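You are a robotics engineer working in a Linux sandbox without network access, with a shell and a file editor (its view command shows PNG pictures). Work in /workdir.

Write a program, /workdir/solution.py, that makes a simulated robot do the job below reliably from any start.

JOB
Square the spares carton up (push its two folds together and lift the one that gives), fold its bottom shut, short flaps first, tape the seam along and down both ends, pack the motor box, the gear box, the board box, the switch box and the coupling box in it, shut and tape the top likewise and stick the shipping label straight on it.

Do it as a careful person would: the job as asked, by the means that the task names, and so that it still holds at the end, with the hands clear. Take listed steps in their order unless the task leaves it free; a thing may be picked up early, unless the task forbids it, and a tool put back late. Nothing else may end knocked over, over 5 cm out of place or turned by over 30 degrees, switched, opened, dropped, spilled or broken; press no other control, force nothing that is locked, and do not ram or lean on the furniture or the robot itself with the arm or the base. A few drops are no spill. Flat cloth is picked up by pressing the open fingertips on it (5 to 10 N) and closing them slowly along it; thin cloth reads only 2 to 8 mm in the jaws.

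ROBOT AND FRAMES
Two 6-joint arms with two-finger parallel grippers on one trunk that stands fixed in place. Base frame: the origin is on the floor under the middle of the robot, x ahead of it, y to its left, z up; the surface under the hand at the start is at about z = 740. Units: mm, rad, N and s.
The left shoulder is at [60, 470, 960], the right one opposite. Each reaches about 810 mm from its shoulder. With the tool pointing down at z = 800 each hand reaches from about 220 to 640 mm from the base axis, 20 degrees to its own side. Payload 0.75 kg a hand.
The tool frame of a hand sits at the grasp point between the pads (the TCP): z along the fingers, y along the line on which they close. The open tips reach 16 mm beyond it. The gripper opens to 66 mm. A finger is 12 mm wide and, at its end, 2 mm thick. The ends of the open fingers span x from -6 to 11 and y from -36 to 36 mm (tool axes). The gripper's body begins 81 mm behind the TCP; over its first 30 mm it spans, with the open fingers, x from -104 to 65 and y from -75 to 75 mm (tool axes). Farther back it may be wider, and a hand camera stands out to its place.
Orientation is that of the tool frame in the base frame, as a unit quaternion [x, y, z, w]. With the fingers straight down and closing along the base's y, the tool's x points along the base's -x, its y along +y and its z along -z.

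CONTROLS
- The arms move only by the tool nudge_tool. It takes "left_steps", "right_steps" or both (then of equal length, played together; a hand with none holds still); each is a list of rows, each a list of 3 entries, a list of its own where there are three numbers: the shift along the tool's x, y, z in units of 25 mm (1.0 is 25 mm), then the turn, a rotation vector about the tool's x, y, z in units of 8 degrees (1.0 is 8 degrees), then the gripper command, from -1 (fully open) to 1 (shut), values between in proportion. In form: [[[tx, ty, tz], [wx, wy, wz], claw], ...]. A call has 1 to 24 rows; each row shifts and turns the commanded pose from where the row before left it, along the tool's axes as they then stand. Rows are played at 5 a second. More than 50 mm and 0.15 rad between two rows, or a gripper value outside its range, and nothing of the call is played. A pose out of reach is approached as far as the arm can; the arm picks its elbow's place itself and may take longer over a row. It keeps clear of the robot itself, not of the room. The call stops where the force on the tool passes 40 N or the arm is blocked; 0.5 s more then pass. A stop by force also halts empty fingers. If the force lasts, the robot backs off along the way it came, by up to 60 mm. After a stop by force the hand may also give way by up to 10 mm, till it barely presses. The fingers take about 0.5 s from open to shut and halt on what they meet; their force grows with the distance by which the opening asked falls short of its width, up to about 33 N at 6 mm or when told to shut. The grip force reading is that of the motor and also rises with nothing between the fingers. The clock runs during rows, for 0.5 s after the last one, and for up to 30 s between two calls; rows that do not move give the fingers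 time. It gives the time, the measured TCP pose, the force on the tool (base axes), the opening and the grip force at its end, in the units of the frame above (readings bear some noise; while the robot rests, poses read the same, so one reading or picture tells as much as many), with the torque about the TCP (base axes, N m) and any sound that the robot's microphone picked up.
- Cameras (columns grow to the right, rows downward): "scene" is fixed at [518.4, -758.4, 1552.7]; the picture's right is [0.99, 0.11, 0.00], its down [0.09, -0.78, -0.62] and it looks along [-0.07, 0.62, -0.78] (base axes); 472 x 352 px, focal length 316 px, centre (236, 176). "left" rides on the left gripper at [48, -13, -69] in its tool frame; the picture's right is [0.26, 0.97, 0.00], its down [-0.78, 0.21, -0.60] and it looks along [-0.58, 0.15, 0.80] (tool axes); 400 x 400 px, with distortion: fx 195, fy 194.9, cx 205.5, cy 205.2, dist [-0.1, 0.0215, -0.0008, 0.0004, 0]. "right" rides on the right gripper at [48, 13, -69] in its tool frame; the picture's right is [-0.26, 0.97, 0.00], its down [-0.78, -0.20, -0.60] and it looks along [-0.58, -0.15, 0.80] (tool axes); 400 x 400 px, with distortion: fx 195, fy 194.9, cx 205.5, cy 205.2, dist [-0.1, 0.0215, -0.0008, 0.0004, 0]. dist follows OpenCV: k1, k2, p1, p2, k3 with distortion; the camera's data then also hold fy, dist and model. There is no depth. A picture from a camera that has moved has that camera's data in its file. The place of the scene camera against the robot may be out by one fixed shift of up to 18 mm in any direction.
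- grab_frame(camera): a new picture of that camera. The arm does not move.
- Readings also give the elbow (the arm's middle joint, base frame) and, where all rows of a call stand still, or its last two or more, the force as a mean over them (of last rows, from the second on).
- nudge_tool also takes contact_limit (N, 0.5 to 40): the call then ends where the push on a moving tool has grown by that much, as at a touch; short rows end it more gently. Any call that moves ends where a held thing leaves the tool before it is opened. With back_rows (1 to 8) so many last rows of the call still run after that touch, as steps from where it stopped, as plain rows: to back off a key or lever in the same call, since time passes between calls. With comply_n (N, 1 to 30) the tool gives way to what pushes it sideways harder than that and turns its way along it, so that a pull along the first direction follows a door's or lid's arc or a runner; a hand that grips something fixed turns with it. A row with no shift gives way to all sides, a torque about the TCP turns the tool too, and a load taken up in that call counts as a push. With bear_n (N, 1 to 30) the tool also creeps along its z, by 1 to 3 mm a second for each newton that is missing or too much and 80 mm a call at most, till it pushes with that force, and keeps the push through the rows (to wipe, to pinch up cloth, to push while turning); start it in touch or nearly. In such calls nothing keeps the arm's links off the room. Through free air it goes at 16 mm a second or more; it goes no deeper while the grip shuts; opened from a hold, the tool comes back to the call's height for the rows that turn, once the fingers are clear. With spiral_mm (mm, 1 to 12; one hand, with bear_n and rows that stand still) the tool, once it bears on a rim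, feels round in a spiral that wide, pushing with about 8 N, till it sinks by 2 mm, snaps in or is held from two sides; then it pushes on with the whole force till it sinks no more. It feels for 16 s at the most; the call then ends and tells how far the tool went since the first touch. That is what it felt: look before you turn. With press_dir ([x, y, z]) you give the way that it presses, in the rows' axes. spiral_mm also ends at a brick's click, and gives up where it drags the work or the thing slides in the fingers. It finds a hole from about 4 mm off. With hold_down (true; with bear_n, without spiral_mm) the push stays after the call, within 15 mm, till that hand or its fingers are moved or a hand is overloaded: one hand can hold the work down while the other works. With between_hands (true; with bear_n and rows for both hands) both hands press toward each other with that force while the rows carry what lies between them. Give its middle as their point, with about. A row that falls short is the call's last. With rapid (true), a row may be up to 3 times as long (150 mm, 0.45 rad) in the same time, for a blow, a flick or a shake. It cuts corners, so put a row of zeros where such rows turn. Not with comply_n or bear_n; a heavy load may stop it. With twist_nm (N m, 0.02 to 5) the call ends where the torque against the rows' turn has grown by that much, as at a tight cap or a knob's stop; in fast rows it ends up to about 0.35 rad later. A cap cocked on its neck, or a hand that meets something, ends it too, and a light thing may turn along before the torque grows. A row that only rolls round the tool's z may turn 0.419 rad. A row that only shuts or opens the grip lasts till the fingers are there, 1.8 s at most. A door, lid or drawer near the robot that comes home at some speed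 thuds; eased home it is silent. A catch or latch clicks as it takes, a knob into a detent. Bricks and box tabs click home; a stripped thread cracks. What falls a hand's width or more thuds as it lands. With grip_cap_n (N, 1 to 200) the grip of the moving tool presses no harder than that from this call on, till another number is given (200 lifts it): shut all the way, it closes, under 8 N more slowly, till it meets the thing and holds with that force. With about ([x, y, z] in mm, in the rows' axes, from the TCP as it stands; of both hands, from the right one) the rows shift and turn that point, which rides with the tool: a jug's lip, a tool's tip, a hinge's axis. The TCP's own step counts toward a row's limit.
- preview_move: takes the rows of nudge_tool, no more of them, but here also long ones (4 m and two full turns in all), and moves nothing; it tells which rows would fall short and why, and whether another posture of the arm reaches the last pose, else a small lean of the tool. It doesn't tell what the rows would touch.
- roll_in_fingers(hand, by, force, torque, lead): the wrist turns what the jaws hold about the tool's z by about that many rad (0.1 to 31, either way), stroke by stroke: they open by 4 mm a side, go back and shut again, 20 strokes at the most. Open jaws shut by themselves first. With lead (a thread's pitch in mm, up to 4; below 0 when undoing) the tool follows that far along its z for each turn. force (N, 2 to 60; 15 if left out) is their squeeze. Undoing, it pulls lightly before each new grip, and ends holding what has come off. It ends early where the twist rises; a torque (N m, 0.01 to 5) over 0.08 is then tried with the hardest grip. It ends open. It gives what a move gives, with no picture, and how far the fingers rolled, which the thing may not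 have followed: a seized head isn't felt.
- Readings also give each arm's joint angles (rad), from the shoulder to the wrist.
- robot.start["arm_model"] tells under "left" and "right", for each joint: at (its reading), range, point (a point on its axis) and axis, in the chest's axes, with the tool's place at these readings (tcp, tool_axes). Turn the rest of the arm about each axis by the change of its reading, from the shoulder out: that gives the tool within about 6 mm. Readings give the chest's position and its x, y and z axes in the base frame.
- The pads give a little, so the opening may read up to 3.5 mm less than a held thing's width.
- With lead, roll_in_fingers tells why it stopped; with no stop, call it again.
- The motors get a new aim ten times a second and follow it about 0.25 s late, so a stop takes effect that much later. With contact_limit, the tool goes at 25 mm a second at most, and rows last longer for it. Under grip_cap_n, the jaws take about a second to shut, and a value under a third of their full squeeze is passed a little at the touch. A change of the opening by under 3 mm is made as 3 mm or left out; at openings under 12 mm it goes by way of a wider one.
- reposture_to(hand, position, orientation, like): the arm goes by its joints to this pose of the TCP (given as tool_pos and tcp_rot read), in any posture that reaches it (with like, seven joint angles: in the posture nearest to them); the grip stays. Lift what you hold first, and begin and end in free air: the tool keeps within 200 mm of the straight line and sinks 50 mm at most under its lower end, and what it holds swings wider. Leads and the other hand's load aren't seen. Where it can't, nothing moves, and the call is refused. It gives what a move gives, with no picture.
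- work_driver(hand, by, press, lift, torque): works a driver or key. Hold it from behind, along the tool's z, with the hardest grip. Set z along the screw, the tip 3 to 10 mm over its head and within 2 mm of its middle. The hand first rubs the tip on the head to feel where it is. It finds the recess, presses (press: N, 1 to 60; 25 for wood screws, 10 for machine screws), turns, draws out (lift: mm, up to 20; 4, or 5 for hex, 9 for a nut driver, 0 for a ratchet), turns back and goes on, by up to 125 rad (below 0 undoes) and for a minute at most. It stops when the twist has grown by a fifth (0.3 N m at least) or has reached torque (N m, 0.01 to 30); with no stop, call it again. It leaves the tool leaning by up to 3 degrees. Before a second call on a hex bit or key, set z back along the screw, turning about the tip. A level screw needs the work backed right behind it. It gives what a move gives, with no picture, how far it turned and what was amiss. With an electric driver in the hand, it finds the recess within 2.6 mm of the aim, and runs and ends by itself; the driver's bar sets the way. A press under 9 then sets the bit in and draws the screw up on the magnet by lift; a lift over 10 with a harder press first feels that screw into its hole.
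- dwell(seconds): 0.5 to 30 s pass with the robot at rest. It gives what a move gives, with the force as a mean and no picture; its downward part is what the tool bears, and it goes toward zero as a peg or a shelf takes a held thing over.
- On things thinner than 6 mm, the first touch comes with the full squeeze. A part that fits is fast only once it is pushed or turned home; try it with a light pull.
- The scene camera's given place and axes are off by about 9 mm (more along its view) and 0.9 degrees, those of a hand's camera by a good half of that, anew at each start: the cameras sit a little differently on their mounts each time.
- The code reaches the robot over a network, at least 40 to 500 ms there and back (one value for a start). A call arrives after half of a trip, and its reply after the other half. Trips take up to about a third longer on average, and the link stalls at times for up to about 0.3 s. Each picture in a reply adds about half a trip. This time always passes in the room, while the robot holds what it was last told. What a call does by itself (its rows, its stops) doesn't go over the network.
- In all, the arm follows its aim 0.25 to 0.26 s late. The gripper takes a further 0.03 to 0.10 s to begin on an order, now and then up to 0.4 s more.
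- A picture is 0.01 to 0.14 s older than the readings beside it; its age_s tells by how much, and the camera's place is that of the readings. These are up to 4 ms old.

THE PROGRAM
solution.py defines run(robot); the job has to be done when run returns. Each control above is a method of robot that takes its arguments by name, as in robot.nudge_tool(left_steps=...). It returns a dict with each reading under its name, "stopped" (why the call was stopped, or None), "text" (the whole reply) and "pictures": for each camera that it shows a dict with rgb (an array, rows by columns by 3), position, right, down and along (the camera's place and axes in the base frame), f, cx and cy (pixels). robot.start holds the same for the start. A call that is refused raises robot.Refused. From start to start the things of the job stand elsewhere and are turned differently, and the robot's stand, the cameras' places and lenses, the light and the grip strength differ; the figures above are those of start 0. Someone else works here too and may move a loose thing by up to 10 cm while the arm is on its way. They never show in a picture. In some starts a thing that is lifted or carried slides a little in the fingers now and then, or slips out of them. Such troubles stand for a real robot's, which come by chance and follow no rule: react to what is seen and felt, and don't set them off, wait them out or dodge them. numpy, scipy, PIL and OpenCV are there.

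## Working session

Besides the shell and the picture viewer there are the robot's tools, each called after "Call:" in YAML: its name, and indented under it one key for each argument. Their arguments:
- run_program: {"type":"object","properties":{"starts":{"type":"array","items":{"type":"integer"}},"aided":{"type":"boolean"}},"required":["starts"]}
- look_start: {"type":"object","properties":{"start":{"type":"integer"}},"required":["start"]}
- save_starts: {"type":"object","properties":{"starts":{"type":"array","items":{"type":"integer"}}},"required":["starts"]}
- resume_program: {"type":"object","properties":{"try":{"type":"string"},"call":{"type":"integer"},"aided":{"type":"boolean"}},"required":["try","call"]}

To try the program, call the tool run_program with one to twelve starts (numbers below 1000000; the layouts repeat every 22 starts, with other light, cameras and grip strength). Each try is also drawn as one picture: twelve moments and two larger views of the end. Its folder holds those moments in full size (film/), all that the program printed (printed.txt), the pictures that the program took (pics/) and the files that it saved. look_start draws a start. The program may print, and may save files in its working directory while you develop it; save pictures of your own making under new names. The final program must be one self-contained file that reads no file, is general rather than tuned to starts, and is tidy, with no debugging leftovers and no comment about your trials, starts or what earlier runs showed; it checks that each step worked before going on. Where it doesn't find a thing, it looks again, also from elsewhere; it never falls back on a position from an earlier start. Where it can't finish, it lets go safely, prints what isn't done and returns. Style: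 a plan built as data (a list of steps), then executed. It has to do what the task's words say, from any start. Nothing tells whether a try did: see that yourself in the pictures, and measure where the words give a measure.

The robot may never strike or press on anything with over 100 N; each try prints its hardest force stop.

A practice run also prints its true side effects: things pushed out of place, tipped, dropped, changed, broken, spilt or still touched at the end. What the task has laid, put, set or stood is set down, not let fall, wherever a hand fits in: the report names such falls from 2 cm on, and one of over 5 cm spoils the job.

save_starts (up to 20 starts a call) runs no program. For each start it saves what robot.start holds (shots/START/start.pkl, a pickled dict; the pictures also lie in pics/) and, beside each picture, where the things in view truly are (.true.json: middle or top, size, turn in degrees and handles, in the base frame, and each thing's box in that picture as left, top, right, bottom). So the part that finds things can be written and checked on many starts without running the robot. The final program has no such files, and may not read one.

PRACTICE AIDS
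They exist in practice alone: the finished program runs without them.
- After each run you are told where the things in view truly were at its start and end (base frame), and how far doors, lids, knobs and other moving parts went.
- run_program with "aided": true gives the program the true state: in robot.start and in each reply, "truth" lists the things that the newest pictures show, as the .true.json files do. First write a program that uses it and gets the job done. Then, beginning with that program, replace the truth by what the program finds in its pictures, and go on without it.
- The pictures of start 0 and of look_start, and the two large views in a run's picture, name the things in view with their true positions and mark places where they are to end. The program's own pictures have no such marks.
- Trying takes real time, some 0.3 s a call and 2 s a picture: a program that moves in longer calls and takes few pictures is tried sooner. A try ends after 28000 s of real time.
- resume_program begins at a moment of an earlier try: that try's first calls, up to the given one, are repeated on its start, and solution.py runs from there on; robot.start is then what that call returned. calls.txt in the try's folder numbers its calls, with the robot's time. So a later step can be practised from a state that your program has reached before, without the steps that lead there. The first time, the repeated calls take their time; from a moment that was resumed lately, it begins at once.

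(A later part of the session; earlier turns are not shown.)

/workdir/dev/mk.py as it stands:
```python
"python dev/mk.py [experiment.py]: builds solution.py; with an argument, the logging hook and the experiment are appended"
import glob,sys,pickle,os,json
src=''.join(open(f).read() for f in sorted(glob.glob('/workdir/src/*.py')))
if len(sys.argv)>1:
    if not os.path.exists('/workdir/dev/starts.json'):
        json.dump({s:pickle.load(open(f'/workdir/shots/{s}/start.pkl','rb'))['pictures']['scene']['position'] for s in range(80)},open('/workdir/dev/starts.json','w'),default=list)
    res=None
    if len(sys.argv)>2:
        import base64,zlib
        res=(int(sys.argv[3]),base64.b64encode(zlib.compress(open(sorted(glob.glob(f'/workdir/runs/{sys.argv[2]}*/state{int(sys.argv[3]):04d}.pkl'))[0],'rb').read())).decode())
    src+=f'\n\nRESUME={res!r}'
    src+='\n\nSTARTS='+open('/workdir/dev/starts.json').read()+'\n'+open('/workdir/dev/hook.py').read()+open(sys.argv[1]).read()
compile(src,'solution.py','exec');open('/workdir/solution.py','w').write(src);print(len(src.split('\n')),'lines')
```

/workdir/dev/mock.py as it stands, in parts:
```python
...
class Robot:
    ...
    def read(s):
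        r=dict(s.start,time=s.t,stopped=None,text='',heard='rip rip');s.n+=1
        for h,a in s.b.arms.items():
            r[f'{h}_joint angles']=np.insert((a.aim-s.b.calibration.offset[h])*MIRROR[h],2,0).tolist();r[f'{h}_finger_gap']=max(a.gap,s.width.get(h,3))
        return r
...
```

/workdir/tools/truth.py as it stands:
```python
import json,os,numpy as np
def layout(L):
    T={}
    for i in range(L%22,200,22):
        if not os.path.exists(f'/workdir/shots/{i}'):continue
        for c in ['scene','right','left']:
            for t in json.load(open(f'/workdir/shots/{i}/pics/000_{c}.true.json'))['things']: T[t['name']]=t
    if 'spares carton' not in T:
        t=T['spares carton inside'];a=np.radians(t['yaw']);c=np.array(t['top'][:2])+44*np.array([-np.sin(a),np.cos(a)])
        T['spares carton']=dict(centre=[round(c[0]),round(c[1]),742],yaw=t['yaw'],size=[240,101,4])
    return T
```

```bash
cd /workdir; for f in runs/1{08,09,10,14}_*/printed.txt; do b=$(basename $(dirname $f)); grep -v "^done\|^not done" $f | sed -E 's/(motor|gear|board|switch|coupling) box/X box/g; s/row [0-9]+/row N/' | cut -c1-110 | uniq | sed "s/^/${b:0:3} $(tail -1 $f | cut -c1-4) /"; done | sort | uniq -c; cat src/m_flip.py src/n_packing.py src/o_label.py src/y_site.py
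```

```text
      1 108 done trouble in "check the tape": a second strip of tape was needed
      1 108 done trouble in "clear the boxes off the work place": stopped in row N (right hand): the held thing left the tool; 
      1 108 done trouble in "clear the boxes off the work place": the X box has been moved
      2 108 done trouble in "clear the boxes off the work place": the X box was not where it had been
      1 108 done trouble in "pack the X box": the X box has been moved
      3 108 not  the left hand could not back off: a pose was out of reach
      1 108 not  trouble in "clear the boxes off the work place": the X box has been moved
      1 108 not  trouble in "clear the boxes off the work place": the X box was not where it had been
      1 108 not  trouble in "fold the bottom shut": stopped in row N (left hand): the arm was blocked; the commanded pose is no
      1 108 not  trouble in "square the carton and stand it up": a pose was out of reach
      1 108 not  trouble in "square the carton and stand it up": out of the left arm's reach
      1 108 not  trouble in "square the carton and stand it up": the fingers did not get the flap
      1 108 not  trouble in "tape the bottom": out of the right arm's reach
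      1 108 not  trouble in "tape the bottom": the roller does not meet the carton where it should
      1 108 not  trouble in "tape the top": the roller does not meet the carton where it should
      3 108 not  trouble in "turn the carton over": a pose was out of reach
      1 109 done the right hand could not back off: the right arm cannot follow its way
      2 109 done trouble in "clear the boxes off the work place": the X box has been moved
      1 109 done trouble in "clear the boxes off the work place": the X box was not where it had been
      1 109 done trouble in "clear the boxes off the work place": the fingers did not get round the X box
      1 109 done trouble in "pack the X box": stopped in row N (right hand): the held thing left the tool; the commanded pose i
      2 109 done trouble in "pack the X box": the X box has been moved
      1 109 done trouble in "pack the X box": the fingers did not get round the X box
      1 109 done trouble in "take the tape gun": stopped in row N (right hand): the held thing left the tool; the commanded pos
      1 109 done trouble in "take the tape gun": the gun sat badly in the fingers
      1 109 not  trouble in "calibrate the arms and cameras": no flat carton in view
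      1 109 not  trouble in "calibrate the arms and cameras": the carton was moved meanwhile
      1 109 not  trouble in "calibrate the arms and cameras": the left camera cannot get near the carton
      1 109 not  trouble in "check the tape on the bottom": a second strip of tape was needed
      1 109 not  trouble in "clear the boxes off the work place": the X box has been moved
      1 109 not  trouble in "clear the boxes off the work place": the X box was not where it had been
      2 109 not  trouble in "clear the boxes off the work place": the fingers did not get round the X box
      1 109 not  trouble in "find the things on the table": not found: X box
      1 109 not  trouble in "fold the bottom shut": the carton does not show where or as it should be
      1 109 not  trouble in "fold the top shut": stopped in row N (right hand): the force on the tool passed its limit at 40 N 
      1 109 not  trouble in "fold the top shut": stopped in row N (right hand): the force on the tool passed its limit at 47 N 
      1 109 not  trouble in "pack the X box": the X box has been moved
      1 109 not  trouble in "square the carton and stand it up": the flat carton does not slide to where it can be squared
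      1 109 not  trouble in "tape the bottom": out of the right arm's reach
      1 110 done trouble in "pack the X box": the X box has been moved
      1 110 not  the tape gun could not be put back: the right arm cannot follow its way
      1 110 not  trouble in "choose a site for packing": no room to stand the carton
      2 110 not  trouble in "clear the boxes off the work place": stopped in row N (right hand): the held thing left the tool; 
      7 110 not  trouble in "clear the boxes off the work place": the X box has been moved
      1 110 not  trouble in "clear the boxes off the work place": the X box was not where it had been
      2 110 not  trouble in "clear the boxes off the work place": the fingers did not close on the X box
      1 110 not  trouble in "find the things on the table": not found: feeder
      1 110 not  trouble in "find the things on the table": not found: feeder, X box
      2 110 not  trouble in "fold the bottom shut": the carton does not show where or as it should be
      1 110 not  trouble in "fold the top shut": the front flap does not fold
      1 110 not  trouble in "pack the X box": the X box has been moved
      1 110 not  trouble in "pack the X box": the X box was not where it had been
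      1 110 not  trouble in "pack the X box": the fingers did not close on the X box
      3 110 not  trouble in "put the tape gun back": stopped in row N (right hand): the held thing left the tool; the commanded
      3 110 not  trouble in "put the tape gun back": the tape gun is gone from the fingers
      1 110 not  trouble in "square the carton and stand it up": out of the left arm's reach
      1 110 not  trouble in "tape the bottom": out of the right arm's reach
      1 110 not  trouble in "tape the bottom": the right arm cannot follow its way
      1 110 not  trouble with the front flap: stopped in row N (right hand): the force on the tool passed its limit at 48 N (th
      1 110 not  trouble with the front flap: stopped in row N (right hand): the force on the tool passed its limit at 49 N (th
      1 110 not  trouble with the front flap: stopped in row N (right hand): the force on the tool passed its limit at 55 N (th
      1 110 not  trouble with the front flap: stopped in row N (right hand): the force on the tool passed its limit at 60 N (th
      1 114 done trouble in "check the tape on the top": a second strip of tape was needed
      3 114 done trouble in "clear the boxes off the work place": the X box was not where it had been
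      1 114 not  trouble in "calibrate the arms and cameras": too few clear views of the flat carton
      1 114 not  trouble in "clear the boxes off the work place": the X box has been moved
      1 114 not  trouble in "clear the boxes off the work place": the X box is not to be seen
      1 114 not  trouble in "clear the boxes off the work place": the X box was not where it had been
      1 114 not  trouble in "fold the bottom shut": stopped in row N (left hand): the force on the tool passed its limit at 40 
      1 114 not  trouble in "fold the top shut": stopped in row N (left hand): the force on the tool passed its limit at 40 N (
      1 114 not  trouble in "lay the label on": no hand can take the label to the carton
      1 114 not  trouble in "put the tape gun back": stopped in row N (left hand): the force on the tool passed its limit at 40


# -------------------------------------------- steps: turning the carton over

TURNING_AXIS, TURNING_HEIGHT, SQUEEZE = -78.0, 180.0, 11.0


def turning_ways(carton, site, slant=24, first_dip=8):
    """Each hand's waypoints to squeeze the carton by its short walls and roll it onto the site.

    The left hand's two fingertips turn it; the right hand's shut ones are the pivot.
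    """
    start = carton.at(0, 0, TURNING_AXIS)
    end = vec(*site[:2], TABLE - TURNING_AXIS)

    def grips(share, rise, clear, force):
        middle = start + (end - start) * share
        middle[2] += rise * (TABLE + TURNING_HEIGHT - middle[2])
        yaw = carton.yaw + (site[2] - carton.yaw) * share
        left, front, _ = yawed(yaw).T
        jaws = spin(left * -np.radians(15 + 180 * share)) @ front
        dip = (first_dip + (8 - first_dip) * share) * cos(180 * share)
        turner = axes_zy(-left * cos(dip) - cross(left, jaws) * sin(dip), jaws)
        pivot = axes_zx(heading(yaw - slant, 8), -UP)
        reach = left * (LENGTH / 2 + BOARD + clear)
        return (pushing(touching(middle + reach, left, turner, 60), -left * force),
                pushing(touching(middle - reach, -left, pivot, SHUT), left * force))

    stages = [grips(0, 0, 30, 0), grips(0, 0, 5, 0), grips(0, 0, 0, SQUEEZE)]
    stages += [grips(share, 1, 0, SQUEEZE) for share in np.linspace(0, 1, 13)]
    stages += [grips(1, -0.04, 0, SQUEEZE), grips(1, 0, 5, 0), grips(1, 0, 30, 0)]
    return dict(zip(HANDS, map(list, zip(*stages))))


def turn_carton_over(bench):
    for hand in HANDS:
        bench.rest(hand)
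    see_standing(bench)

    def ease(hand, **style):
        way = turning_ways(bench.carton, bench.site, **style)[hand]
        return min(8, bench.ease(hand, way, (), ('arm', 'carton', 'table')))

    style = (max((24, 32, 40, 48), key=lambda slant: ease('right', slant=slant)),
             max((8, 14, 20), key=lambda dip: ease('left', first_dip=dip)))
    for hand, way in turning_ways(bench.carton, bench.site, *style).items():
        bench.enter(hand, way)
        bench.settle(hand)
    if see_standing(bench, ()) > 20:
        raise Failed('the carton has been moved')
    ways = turning_ways(bench.carton, bench.site, *style)

    def go(stages, stride):
        bench.together({hand: way[stages] for hand, way in ways.items()}, stride, 0.08)

    go(np.s_[:2], 10)
    go(np.s_[2:3], 5)
    if max(norm(bench.lag(hand)) for hand in HANDS) > 16:
        raise Failed('the hands do not meet the carton as they should')
    go(np.s_[3:4], 7)
    go(np.s_[4:-3], 12)
    go(np.s_[-3:-2], 7)
    go(np.s_[-2:], 6)
    bench.put_carton(Carton.standing(*bench.site, shut_below=True))
    for hand in HANDS:
        bench.rest(hand)
    see_standing(bench)


# ----------------------------------------------------------- steps: packing

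STACK_PLACES, PACKING_HEIGHT = (48.0, -48.0), 215.0


def lower_stack(bench, name):
    """The stack to put a box on, so that both stay as low as can be when all are in."""
    waiting = [name] + [other for other in BOXES if other in bench.things and other != name]
    heights = vec(*(size_of(bench.things[other][0])[2] for other in waiting))
    return min(itertools.product((0, 1), repeat=len(waiting)), key=lambda stacks: round(max(
        bench.stacks[stack] + heights[np.equal(stacks, stack)].sum() for stack in (0, 1))))[0]


def stack_places(carton, size, stack, height):
    """A box on a stack of that height, turned in each of four ways."""
    return [box_block(size, *carton.at(STACK_PLACES[stack], 0, 0)[:2], carton.yaw + more,
                      TABLE + 2 * BOARD + height) for more in (0, 180, 90, 270)]


def enter_carton(bench, hand, name, carry):
    """Line the hand up with the opening, which is barely wider, and go in between the flaps."""
    before = bench.carton
    see_standing(bench, (), views=[bench.look(hand, 2)])
    turned = bench.carton.axes @ before.axes.T
    carry.place = np.vstack([bench.carton.centre + turned @ (carry.place[0] - before.centre),
                             carry.place[1:] @ turned.T])
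    above, down = onto(carry.place, carry.grip, SHUT, carry.rise)
    rim = bench.carton.at(0, 0, FLAP)[2] - down[0][2]
    bench.move(hand, [above, shifted(down, UP * (rim - 48))], 18)
    bench.settle(hand)
    bench.move(hand, [shifted(down, UP * (rim - 94))], 7)
    if bench.lag(hand)[2] > 8:
        bench.move(hand, [above], 18)
        raise Failed('the hand caught on a flap')


def pack_box(bench, name):
    stack, size = lower_stack(bench, name), size_of(bench.things[name][0])
    places = stack_places(bench.carton, size, stack, bench.stacks[stack])
    carry = plan_carry(bench, 'right', name, places, GRIP_STYLES,
                       PACKING_HEIGHT - bench.stacks[stack], 3, ('table', 'carton'))
    if not carry:
        drag_box(bench, name, ['right'])
        raise Failed(f'the {name} had to be dragged into reach first')
    try:
        carry_box(bench, 'right', name, carry, (bring_box, enter_carton, set_box_down))
    except Failed:
        offset = (bench.things[name][0][0] - bench.carton.centre) @ bench.carton.axes
        if abs(offset[0]) > LENGTH / 2 or abs(offset[1]) > WIDTH / 2:
            raise
        print(f'the {name} slipped into the carton')
    bench.stacks[stack] += size[2]
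    del bench.things[name]


# --------------------------------------------------------- steps: the label

PINCHED = 15.0
HANGING_LABEL = np.array([[0, 0, TIP, 95.0]])
LABEL_SPOTS = [(along, aside, turned) for along in (0, 20, -20, 40, -40) for aside in (43, -43)
               for turned in (180, 0)]
FIRST_DABS = [(48, 0), (32, 0), (16, 0), (2, 0)]
ALL_DABS = [(along * sense, aside) for aside, sense in ((0, -1), (26, 1), (-26, -1))
            for along in np.linspace(-49, 49, 8)]


@dataclass
class Pinch:
    """How the label's end is held: hand and wrist, which way up, how far from the side and above."""
    hand: str
    flips: tuple
    roll: int
    lean: float
    pitch: float

    def way(self, place, height, stations):
        """Waypoints by a label's end; a station is ahead, above, the label's pitch and the gap."""
        side, way = heading(place[2] + 90), []
        for ahead, above, pitch, gap in stations:
            onward = heading(place[2], pitch)
            axes = axes_zy(onward * cos(self.lean) + side * sin(self.lean),
                           cross(onward, side) * self.roll)
            point = vec(*place[:2], height + above)
            point += heading(place[2]) * (ahead + PINCHED - LABEL_SIZE[0] / 2)
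            way.append((point - axes[:, 2] * TIP, axes, gap))
        return way

    def peeling(self, label):
        steep = max(self.pitch, 38)
        grip, *lift = self.way(label, TABLE + FEEDER_SIZE[2], [
            (0, 2, self.pitch, 34), (0, 12, self.pitch, SHUT), (10, 45, steep, SHUT),
            (15, 85, steep, SHUT), (15, 125, 30, SHUT)])
        return [shifted(drawn_back(grip, 45, 34), UP * 30), drawn_back(grip, 25, 34), grip] + lift

    def laying(self, carton, place):
        return self.way(place, carton.at(0, 0, 0)[2], [
            (0, 100, 22, SHUT), (0, 50, 22, SHUT), (0, 30, 28, SHUT), (-2, 12, 36, SHUT),
            (-2, 13, 36, 16), (-35, 15, 36, 16), (-55, 45, 36, 16)])


def label_place(carton, spot):
    return vec(*carton.at(*spot[:2], 0)[:2], carton.yaw + spot[2])


def dabbing_ways(carton, hand, place, dabs):
    """Ways for a fingertip to press on points of the label, one after the other."""
    centre = vec(*place[:2], carton.at(0, 0, 0)[2])
    for more, dip in itertools.product((0, 35, -35), (55, 36)):
        toward = bearing(centre - SHOULDER[hand]) + more
        axes, way = axes_zy(heading(toward, dip), heading(toward + 90)), []
        for dab in dabs:
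            point = touching(centre + yawed(place[2]) @ vec(*dab, 0), UP, axes, SHUT)
            way += [shifted(point, UP * 9)] + [pushing(point, -UP * 9)] * 2 + [shifted(point, UP * 9)]
        yield [shifted(way[0], UP * 40)] + way + [shifted(way[-1], UP * 40)]


def label_pinches(bench):
    """The pinches that can peel the label off, with the carton out of the way; plain ones first."""
    pinches = [Pinch(hand, (flipped,), roll, lean, pitch)
               for pitch, lean, hand, roll, flipped in itertools.product(
                   (25, 40, 55), (0, 20, -20, 40, -40, 55, -55), HANDS, (-1, 1), EITHER_WRIST)]
    return [pinch for pinch in pinches if bench.ease(
        pinch.hand, pinch.peeling(bench.label), ['feeder'], ('arm', 'carton'), pinch.flips) > 5]


def plan_label(bench, pinches, margin):
    """A pinch, a place on the shut carton and the other hand's way, with that margin; or None."""
    carton = bench.carton
    pinches = {(pinch.hand, pinch.flips, pinch.roll, pinch.lean): pinch for pinch in pinches[::-1]
               if bench.ease(pinch.hand, pinch.peeling(bench.label), ['feeder'],
                             flips=pinch.flips) > margin}
    for spot, pinch in itertools.product(LABEL_SPOTS, sorted(
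            pinches.values(), key=lambda pinch: 2 * pinch.pitch + abs(pinch.lean))):
        place, other = label_place(carton, spot), OTHER[pinch.hand]
        way = pinch.laying(carton, place)
        if bench.ease(pinch.hand, way, ['carton'], flips=pinch.flips) > margin:
            holder = bench.path_through(pinch.hand, way[3:], pinch.flips)[0][0]
            balls = bench.arms[pinch.hand].balls(holder, 16)
            for dabs in dabbing_ways(carton, other, place, FIRST_DABS):
                bounds = dabs[:3:2] + dabs[-3::2]
                if bench.ease(other, bounds, ['carton'], flips=UPRIGHT) > margin:
                    path = bench.path_through(other, bounds, UPRIGHT)[0]
                    if room_to_balls(bench.arms[other].balls(path, SHUT), balls).min() > 18:
                        return pinch, place, dabs
    return None


def see_fed_label(bench):
    views, feeder = [], bench.things['feeder']
    for height in (240, 330):
        views += [bench.peek(feeder[1][0], height), bench.look('scene')]
        label = find_label(views, cells_near(feeder, 120))
        if label is not None:
            bench.put_label(label)
            return
    raise Failed('there is no label on the feeder')


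def see_laid_label(bench):
    views, floor = [], bench.carton.at(0, 0, 0)[2]
    for height in (220, 300):
        views += [bench.peek(bench.carton.at(0, 0, 0), height), bench.look('scene')]
        match = locate(lambda v: [corners(box_block(LABEL_SIZE + (0.4,), *v, floor))], bench.label,
                       (15, 15, 8), [Sight.of(view, 'white') for view in views])
        if match.good(0.6, 30):
            bench.label = match.values
            return
    raise Failed('the label does not show on the carton')


def peel_label(bench, pinch):
    hand, way = pinch.hand, pinch.peeling(bench.label)
    bench.rest(OTHER[hand])
    bench.enter(hand, way, pinch.flips)
    bench.settle(hand)
    bench.move(hand, way[1:3], 8)
    bench.settle(hand)
    bench.grip(hand, SHUT)
    bench.move(hand, way[3:], 7, 0.06)
    bench.arms[hand].hold(HANGING_LABEL)


def lay_label(bench):
    """One hand lays the label on a long flap; the other holds it down while the first lets go."""
    see_standing(bench)
    see_fed_label(bench)
    pinches = label_pinches(bench)
    plan = (plan_label(bench, pinches, 14) or plan_label(bench, pinches, 3)
            or plan_label(bench, [replace(pinch, flips=EITHER_WRIST) for pinch in pinches], 0))
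    if not plan:
        raise Failed('no hand can take the label to the carton')
    pinch, place, dabs = plan
    hand, other, way = pinch.hand, OTHER[pinch.hand], pinch.laying(bench.carton, place)
    peel_label(bench, pinch)
    bench.enter(hand, way, pinch.flips)
    bench.settle(hand)
    bench.arms[hand].hold(NOTHING)
    bench.move(hand, way[1:4], 7, 0.06)
    bench.enter(other, dabs, UPRIGHT)
    bench.move(other, dabs[1:-2], 7)
    bench.move(hand, way[4:5] * 2 + way[5:], 5)
    bench.move(other, dabs[-2:], 10)
    bench.label = place
    for hand in HANDS:
        bench.rest(hand)
    see_standing(bench)
    see_laid_label(bench)


def press_label(bench):
    choices = [(hand, way) for hand in HANDS[::-1]
               for way in dabbing_ways(bench.carton, hand, bench.label, ALL_DABS)]
    hand, way = max(choices, key=lambda choice: min(
        25, bench.ease(*choice, ['carton'], flips=UPRIGHT)))
    bench.make_way(hand, way)
    bench.enter(hand, way, UPRIGHT)
    bench.move(hand, way[1:], 9)
    see_laid_label(bench)
    for hand in HANDS:
        bench.rest(hand)
    see_standing(bench)
    askew = abs((bench.label[2] - bench.carton.yaw + 90) % 180 - 90)
    if askew > 5:
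        raise Failed(f'the label is {askew:.0f} degrees askew')


# ------------------------------------------------ steps: choosing the site

def site_jobs(bench, carton):
    """The work at a site, the likeliest to fail first: hand, waypoints and what they may touch."""
    site = (*carton.centre[:2], carton.yaw)
    yield 'right', gun_way(carton, GUN_CARRIED, TAPING), ('table', 'gun')
    yield 'left', left_closing_way(carton), ('table',)
    yield 'right', right_closing_way(carton.opened(90 if carton.shut_below else 54)), ('table',)
    yield 'right', front_flap_way(carton), ('table',)
    for hand, way in flaring_ways(carton.opened(90 if carton.shut_below else 52), site).items():
        yield hand, way, ()
    if not carton.shut_below:
        yield 'right', bracing_way(carton), ()
        yield 'right', [drawn_back(front_flap_grip(carton), 60, OPEN), front_flap_grip(carton)], ()
    for hand, way in turning_ways(bench.carton if carton.shut_below else carton, site).items():
        yield hand, way[10:] if carton.shut_below else way[:4], ('table',)


def site_ease(bench, carton, floor):
    """The margin by which the carton can be worked on where it stands; floor cuts it short."""
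    obstacles, skewed = bench.loose(['carton']) + [PLATFORM], 90 if carton.shut_below else 52
    ease = min(cell_value(bench.depth, corners(carton.blocks()[:4]).reshape(-1, 3)).min() + 38,
               room_between(carton.blocks(), obstacles) - 15,
               room_between(carton.opened(skewed).blocks(), obstacles))
    for hand, way, ignored in site_jobs(bench, carton):
        if ease <= floor:
            break
        if 'gun' in ignored:
            hold_gun(bench.arms[hand], GUN_CARRIED)
        ease = min(ease, bench.ease(hand, way, (), ('arm', 'carton', *ignored),
                                    UPRIGHT if 'gun' in ignored else EITHER_WRIST))
        bench.arms[hand].hold(NOTHING)
    return ease


def label_ease(bench, carton, pinches, ease, floor):
    """What is left of a site's margin when the label has to be put on there too."""
    trial = copy.copy(bench)
    trial.things = dict(bench.things)
    trial.put_carton(replace(carton, upper=(90,) * 4))
    for margin, worth in ((15, np.inf), (9, 14), (4, 8)):
        if min(ease, worth) > floor and plan_label(trial, pinches, margin):
            return min(ease, worth)
    return ease - 40


def choose_site(bench, shut_below):
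    """Find the place for the standing carton with the most room and reach for all the work."""
    best, site, pinches = -150.0, vec(450, -190, 120), label_pinches(bench)
    for scale in np.linspace(1, 0.1, 400):
        other = site + bench.random.normal(size=3) * scale * (40, 40, 10)
        carton = flared(Carton.standing(*other, shut_below=shut_below))
        ease = site_ease(bench, carton, best)
        if shut_below and ease > max(best, 0):
            ease = max(label_ease(bench, carton, pinches, ease, best), ease / 100)
        if ease > best:
            best, site = ease, other
    if best < -12:
        raise Failed('no room to stand the carton')
    bench.site = site
```

```bash
cd /workdir; python dev/mk.py; (python dev/mock.py 0 16 2>&1 | tail -8) & (python dev/mock.py 5 12 2>&1 | tail -8); wait; python dev/mk.py dev/x13.py; python -c "import ast;ast.parse(open('solution.py').read())"; cat dev/x13.py | head -70
```

```text
3136 lines
peek right [-84.1  93.6  90.8]
   command 60 off left
   command 62 off left
   command 57 off left
   command 57 off left
peek left [122.2  -4.1  95.6]
peek right [-86.9  91.8  90. ]
16 park_ 228/3 choos 0/8 erect 65/1 flare 21/0 fold_ 45/0 fold_ 9/0 fold_ 25/0 fold_ 35/0 bring 21/0 roll_ 10/0 tape_ 42/0 tape_ 19/0 retur 23/0 mend_ 18/0 choos 0/11 turn_ 49/0 flare 23/0 pack_ 31/0 pack_ 31/0 pack_ 34/0 pack_ 29/0 pack_ 29/0 fold_ 33/0 fold_ 9/0 fold_ 18/0 fold_ 36/0 bring 21/0 roll_ 10/0 tape_ 42/0 tape_ 19/0 retur 23/0 mend_ 17/0 lay_l 52/1 press 50/0 | total 1125 calls 459 rep 6
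peek right [-85.1  92.3  91.2]
   command 60 off left
   command 62 off left
   command 57 off left
   command 56 off left
peek left [122.2  -4.1  95.6]
peek right [-88.4  89.9  90.4]
12 park_ 161/2 choos 0/11 erect 73/26 flare 21/0 fold_ 44/0 fold_ 9/0 fold_ 24/0 fold_ 35/0 bring 21/0 roll_ 10/0 tape_ 42/0 tape_ 19/0 retur 23/0 mend_ 18/0 choos 0/8 turn_ 50/0 flare 23/0 pack_ 35/0 pack_ 32/0 pack_ 30/0 pack_ 33/0 pack_ 31/0 fold_ 32/0 fold_ 9/0 fold_ 18/0 fold_ 36/0 bring 20/0 roll_ 10/0 tape_ 42/0 tape_ 19/0 retur 23/0 mend_ 17/0 lay_l 54/1 press 50/0 | total 1074 calls 433 rep 6
3270 lines
_perform1=perform
def perform(bench,step):
    n=bench.heard.count('rip');ok=_perform1(bench,step)
    if 'tape' in step.action.__name__: log('   RIPS',bench.heard.count('rip')-n,'aside',bench.gun_aside,'grip',bench.gun_grip)
    if not ok or step.action.__name__ not in('park_boxes','choose_site','pack_box'): snap(bench)
    if step.action.__name__ in('pack_box','park_boxes'): log('   boxes',_truth(bench.robot.last,' box'))
    return ok
_sl=see_laid_label
def see_laid_label(b):
    g=b.label;_sl(b);t=_TRUTH.get('shipping label');t and log(f'  #{_N[0]} label',g,'->',b.label,'truth',t['centre'],t['yaw']+90,t['foot_top_z'])
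_lay=plan_label
def plan_label(b,P,m):
    p=_lay(b,P,m)
    if b is _B[0]: log('   plan_label',m,p and p[:2])
    return p
_ts=tape_shown;_VOTES=[]
def tape_shown(*a):
    v=_ts(*a);_VOTES.append(''.join('.+-'[int(x)] for x in v));return v
_bs=bare_stretches
def bare_stretches(b):
    _VOTES.clear();r=_bs(b);log(f'   TAPEPIC {_N[0]}',*[' '.join(_VOTES[i:i+6])+' |' for i in (0,6,12)]);return r
SNAP|={'fold_back_flap','drag_box'}
_pd=plan_drag
def plan_drag(b,n,h):
    r=_pd(b,n,h);log('   DRAG',n,r[0],b.things[n][0][0],r[2],r[3]);return r
```

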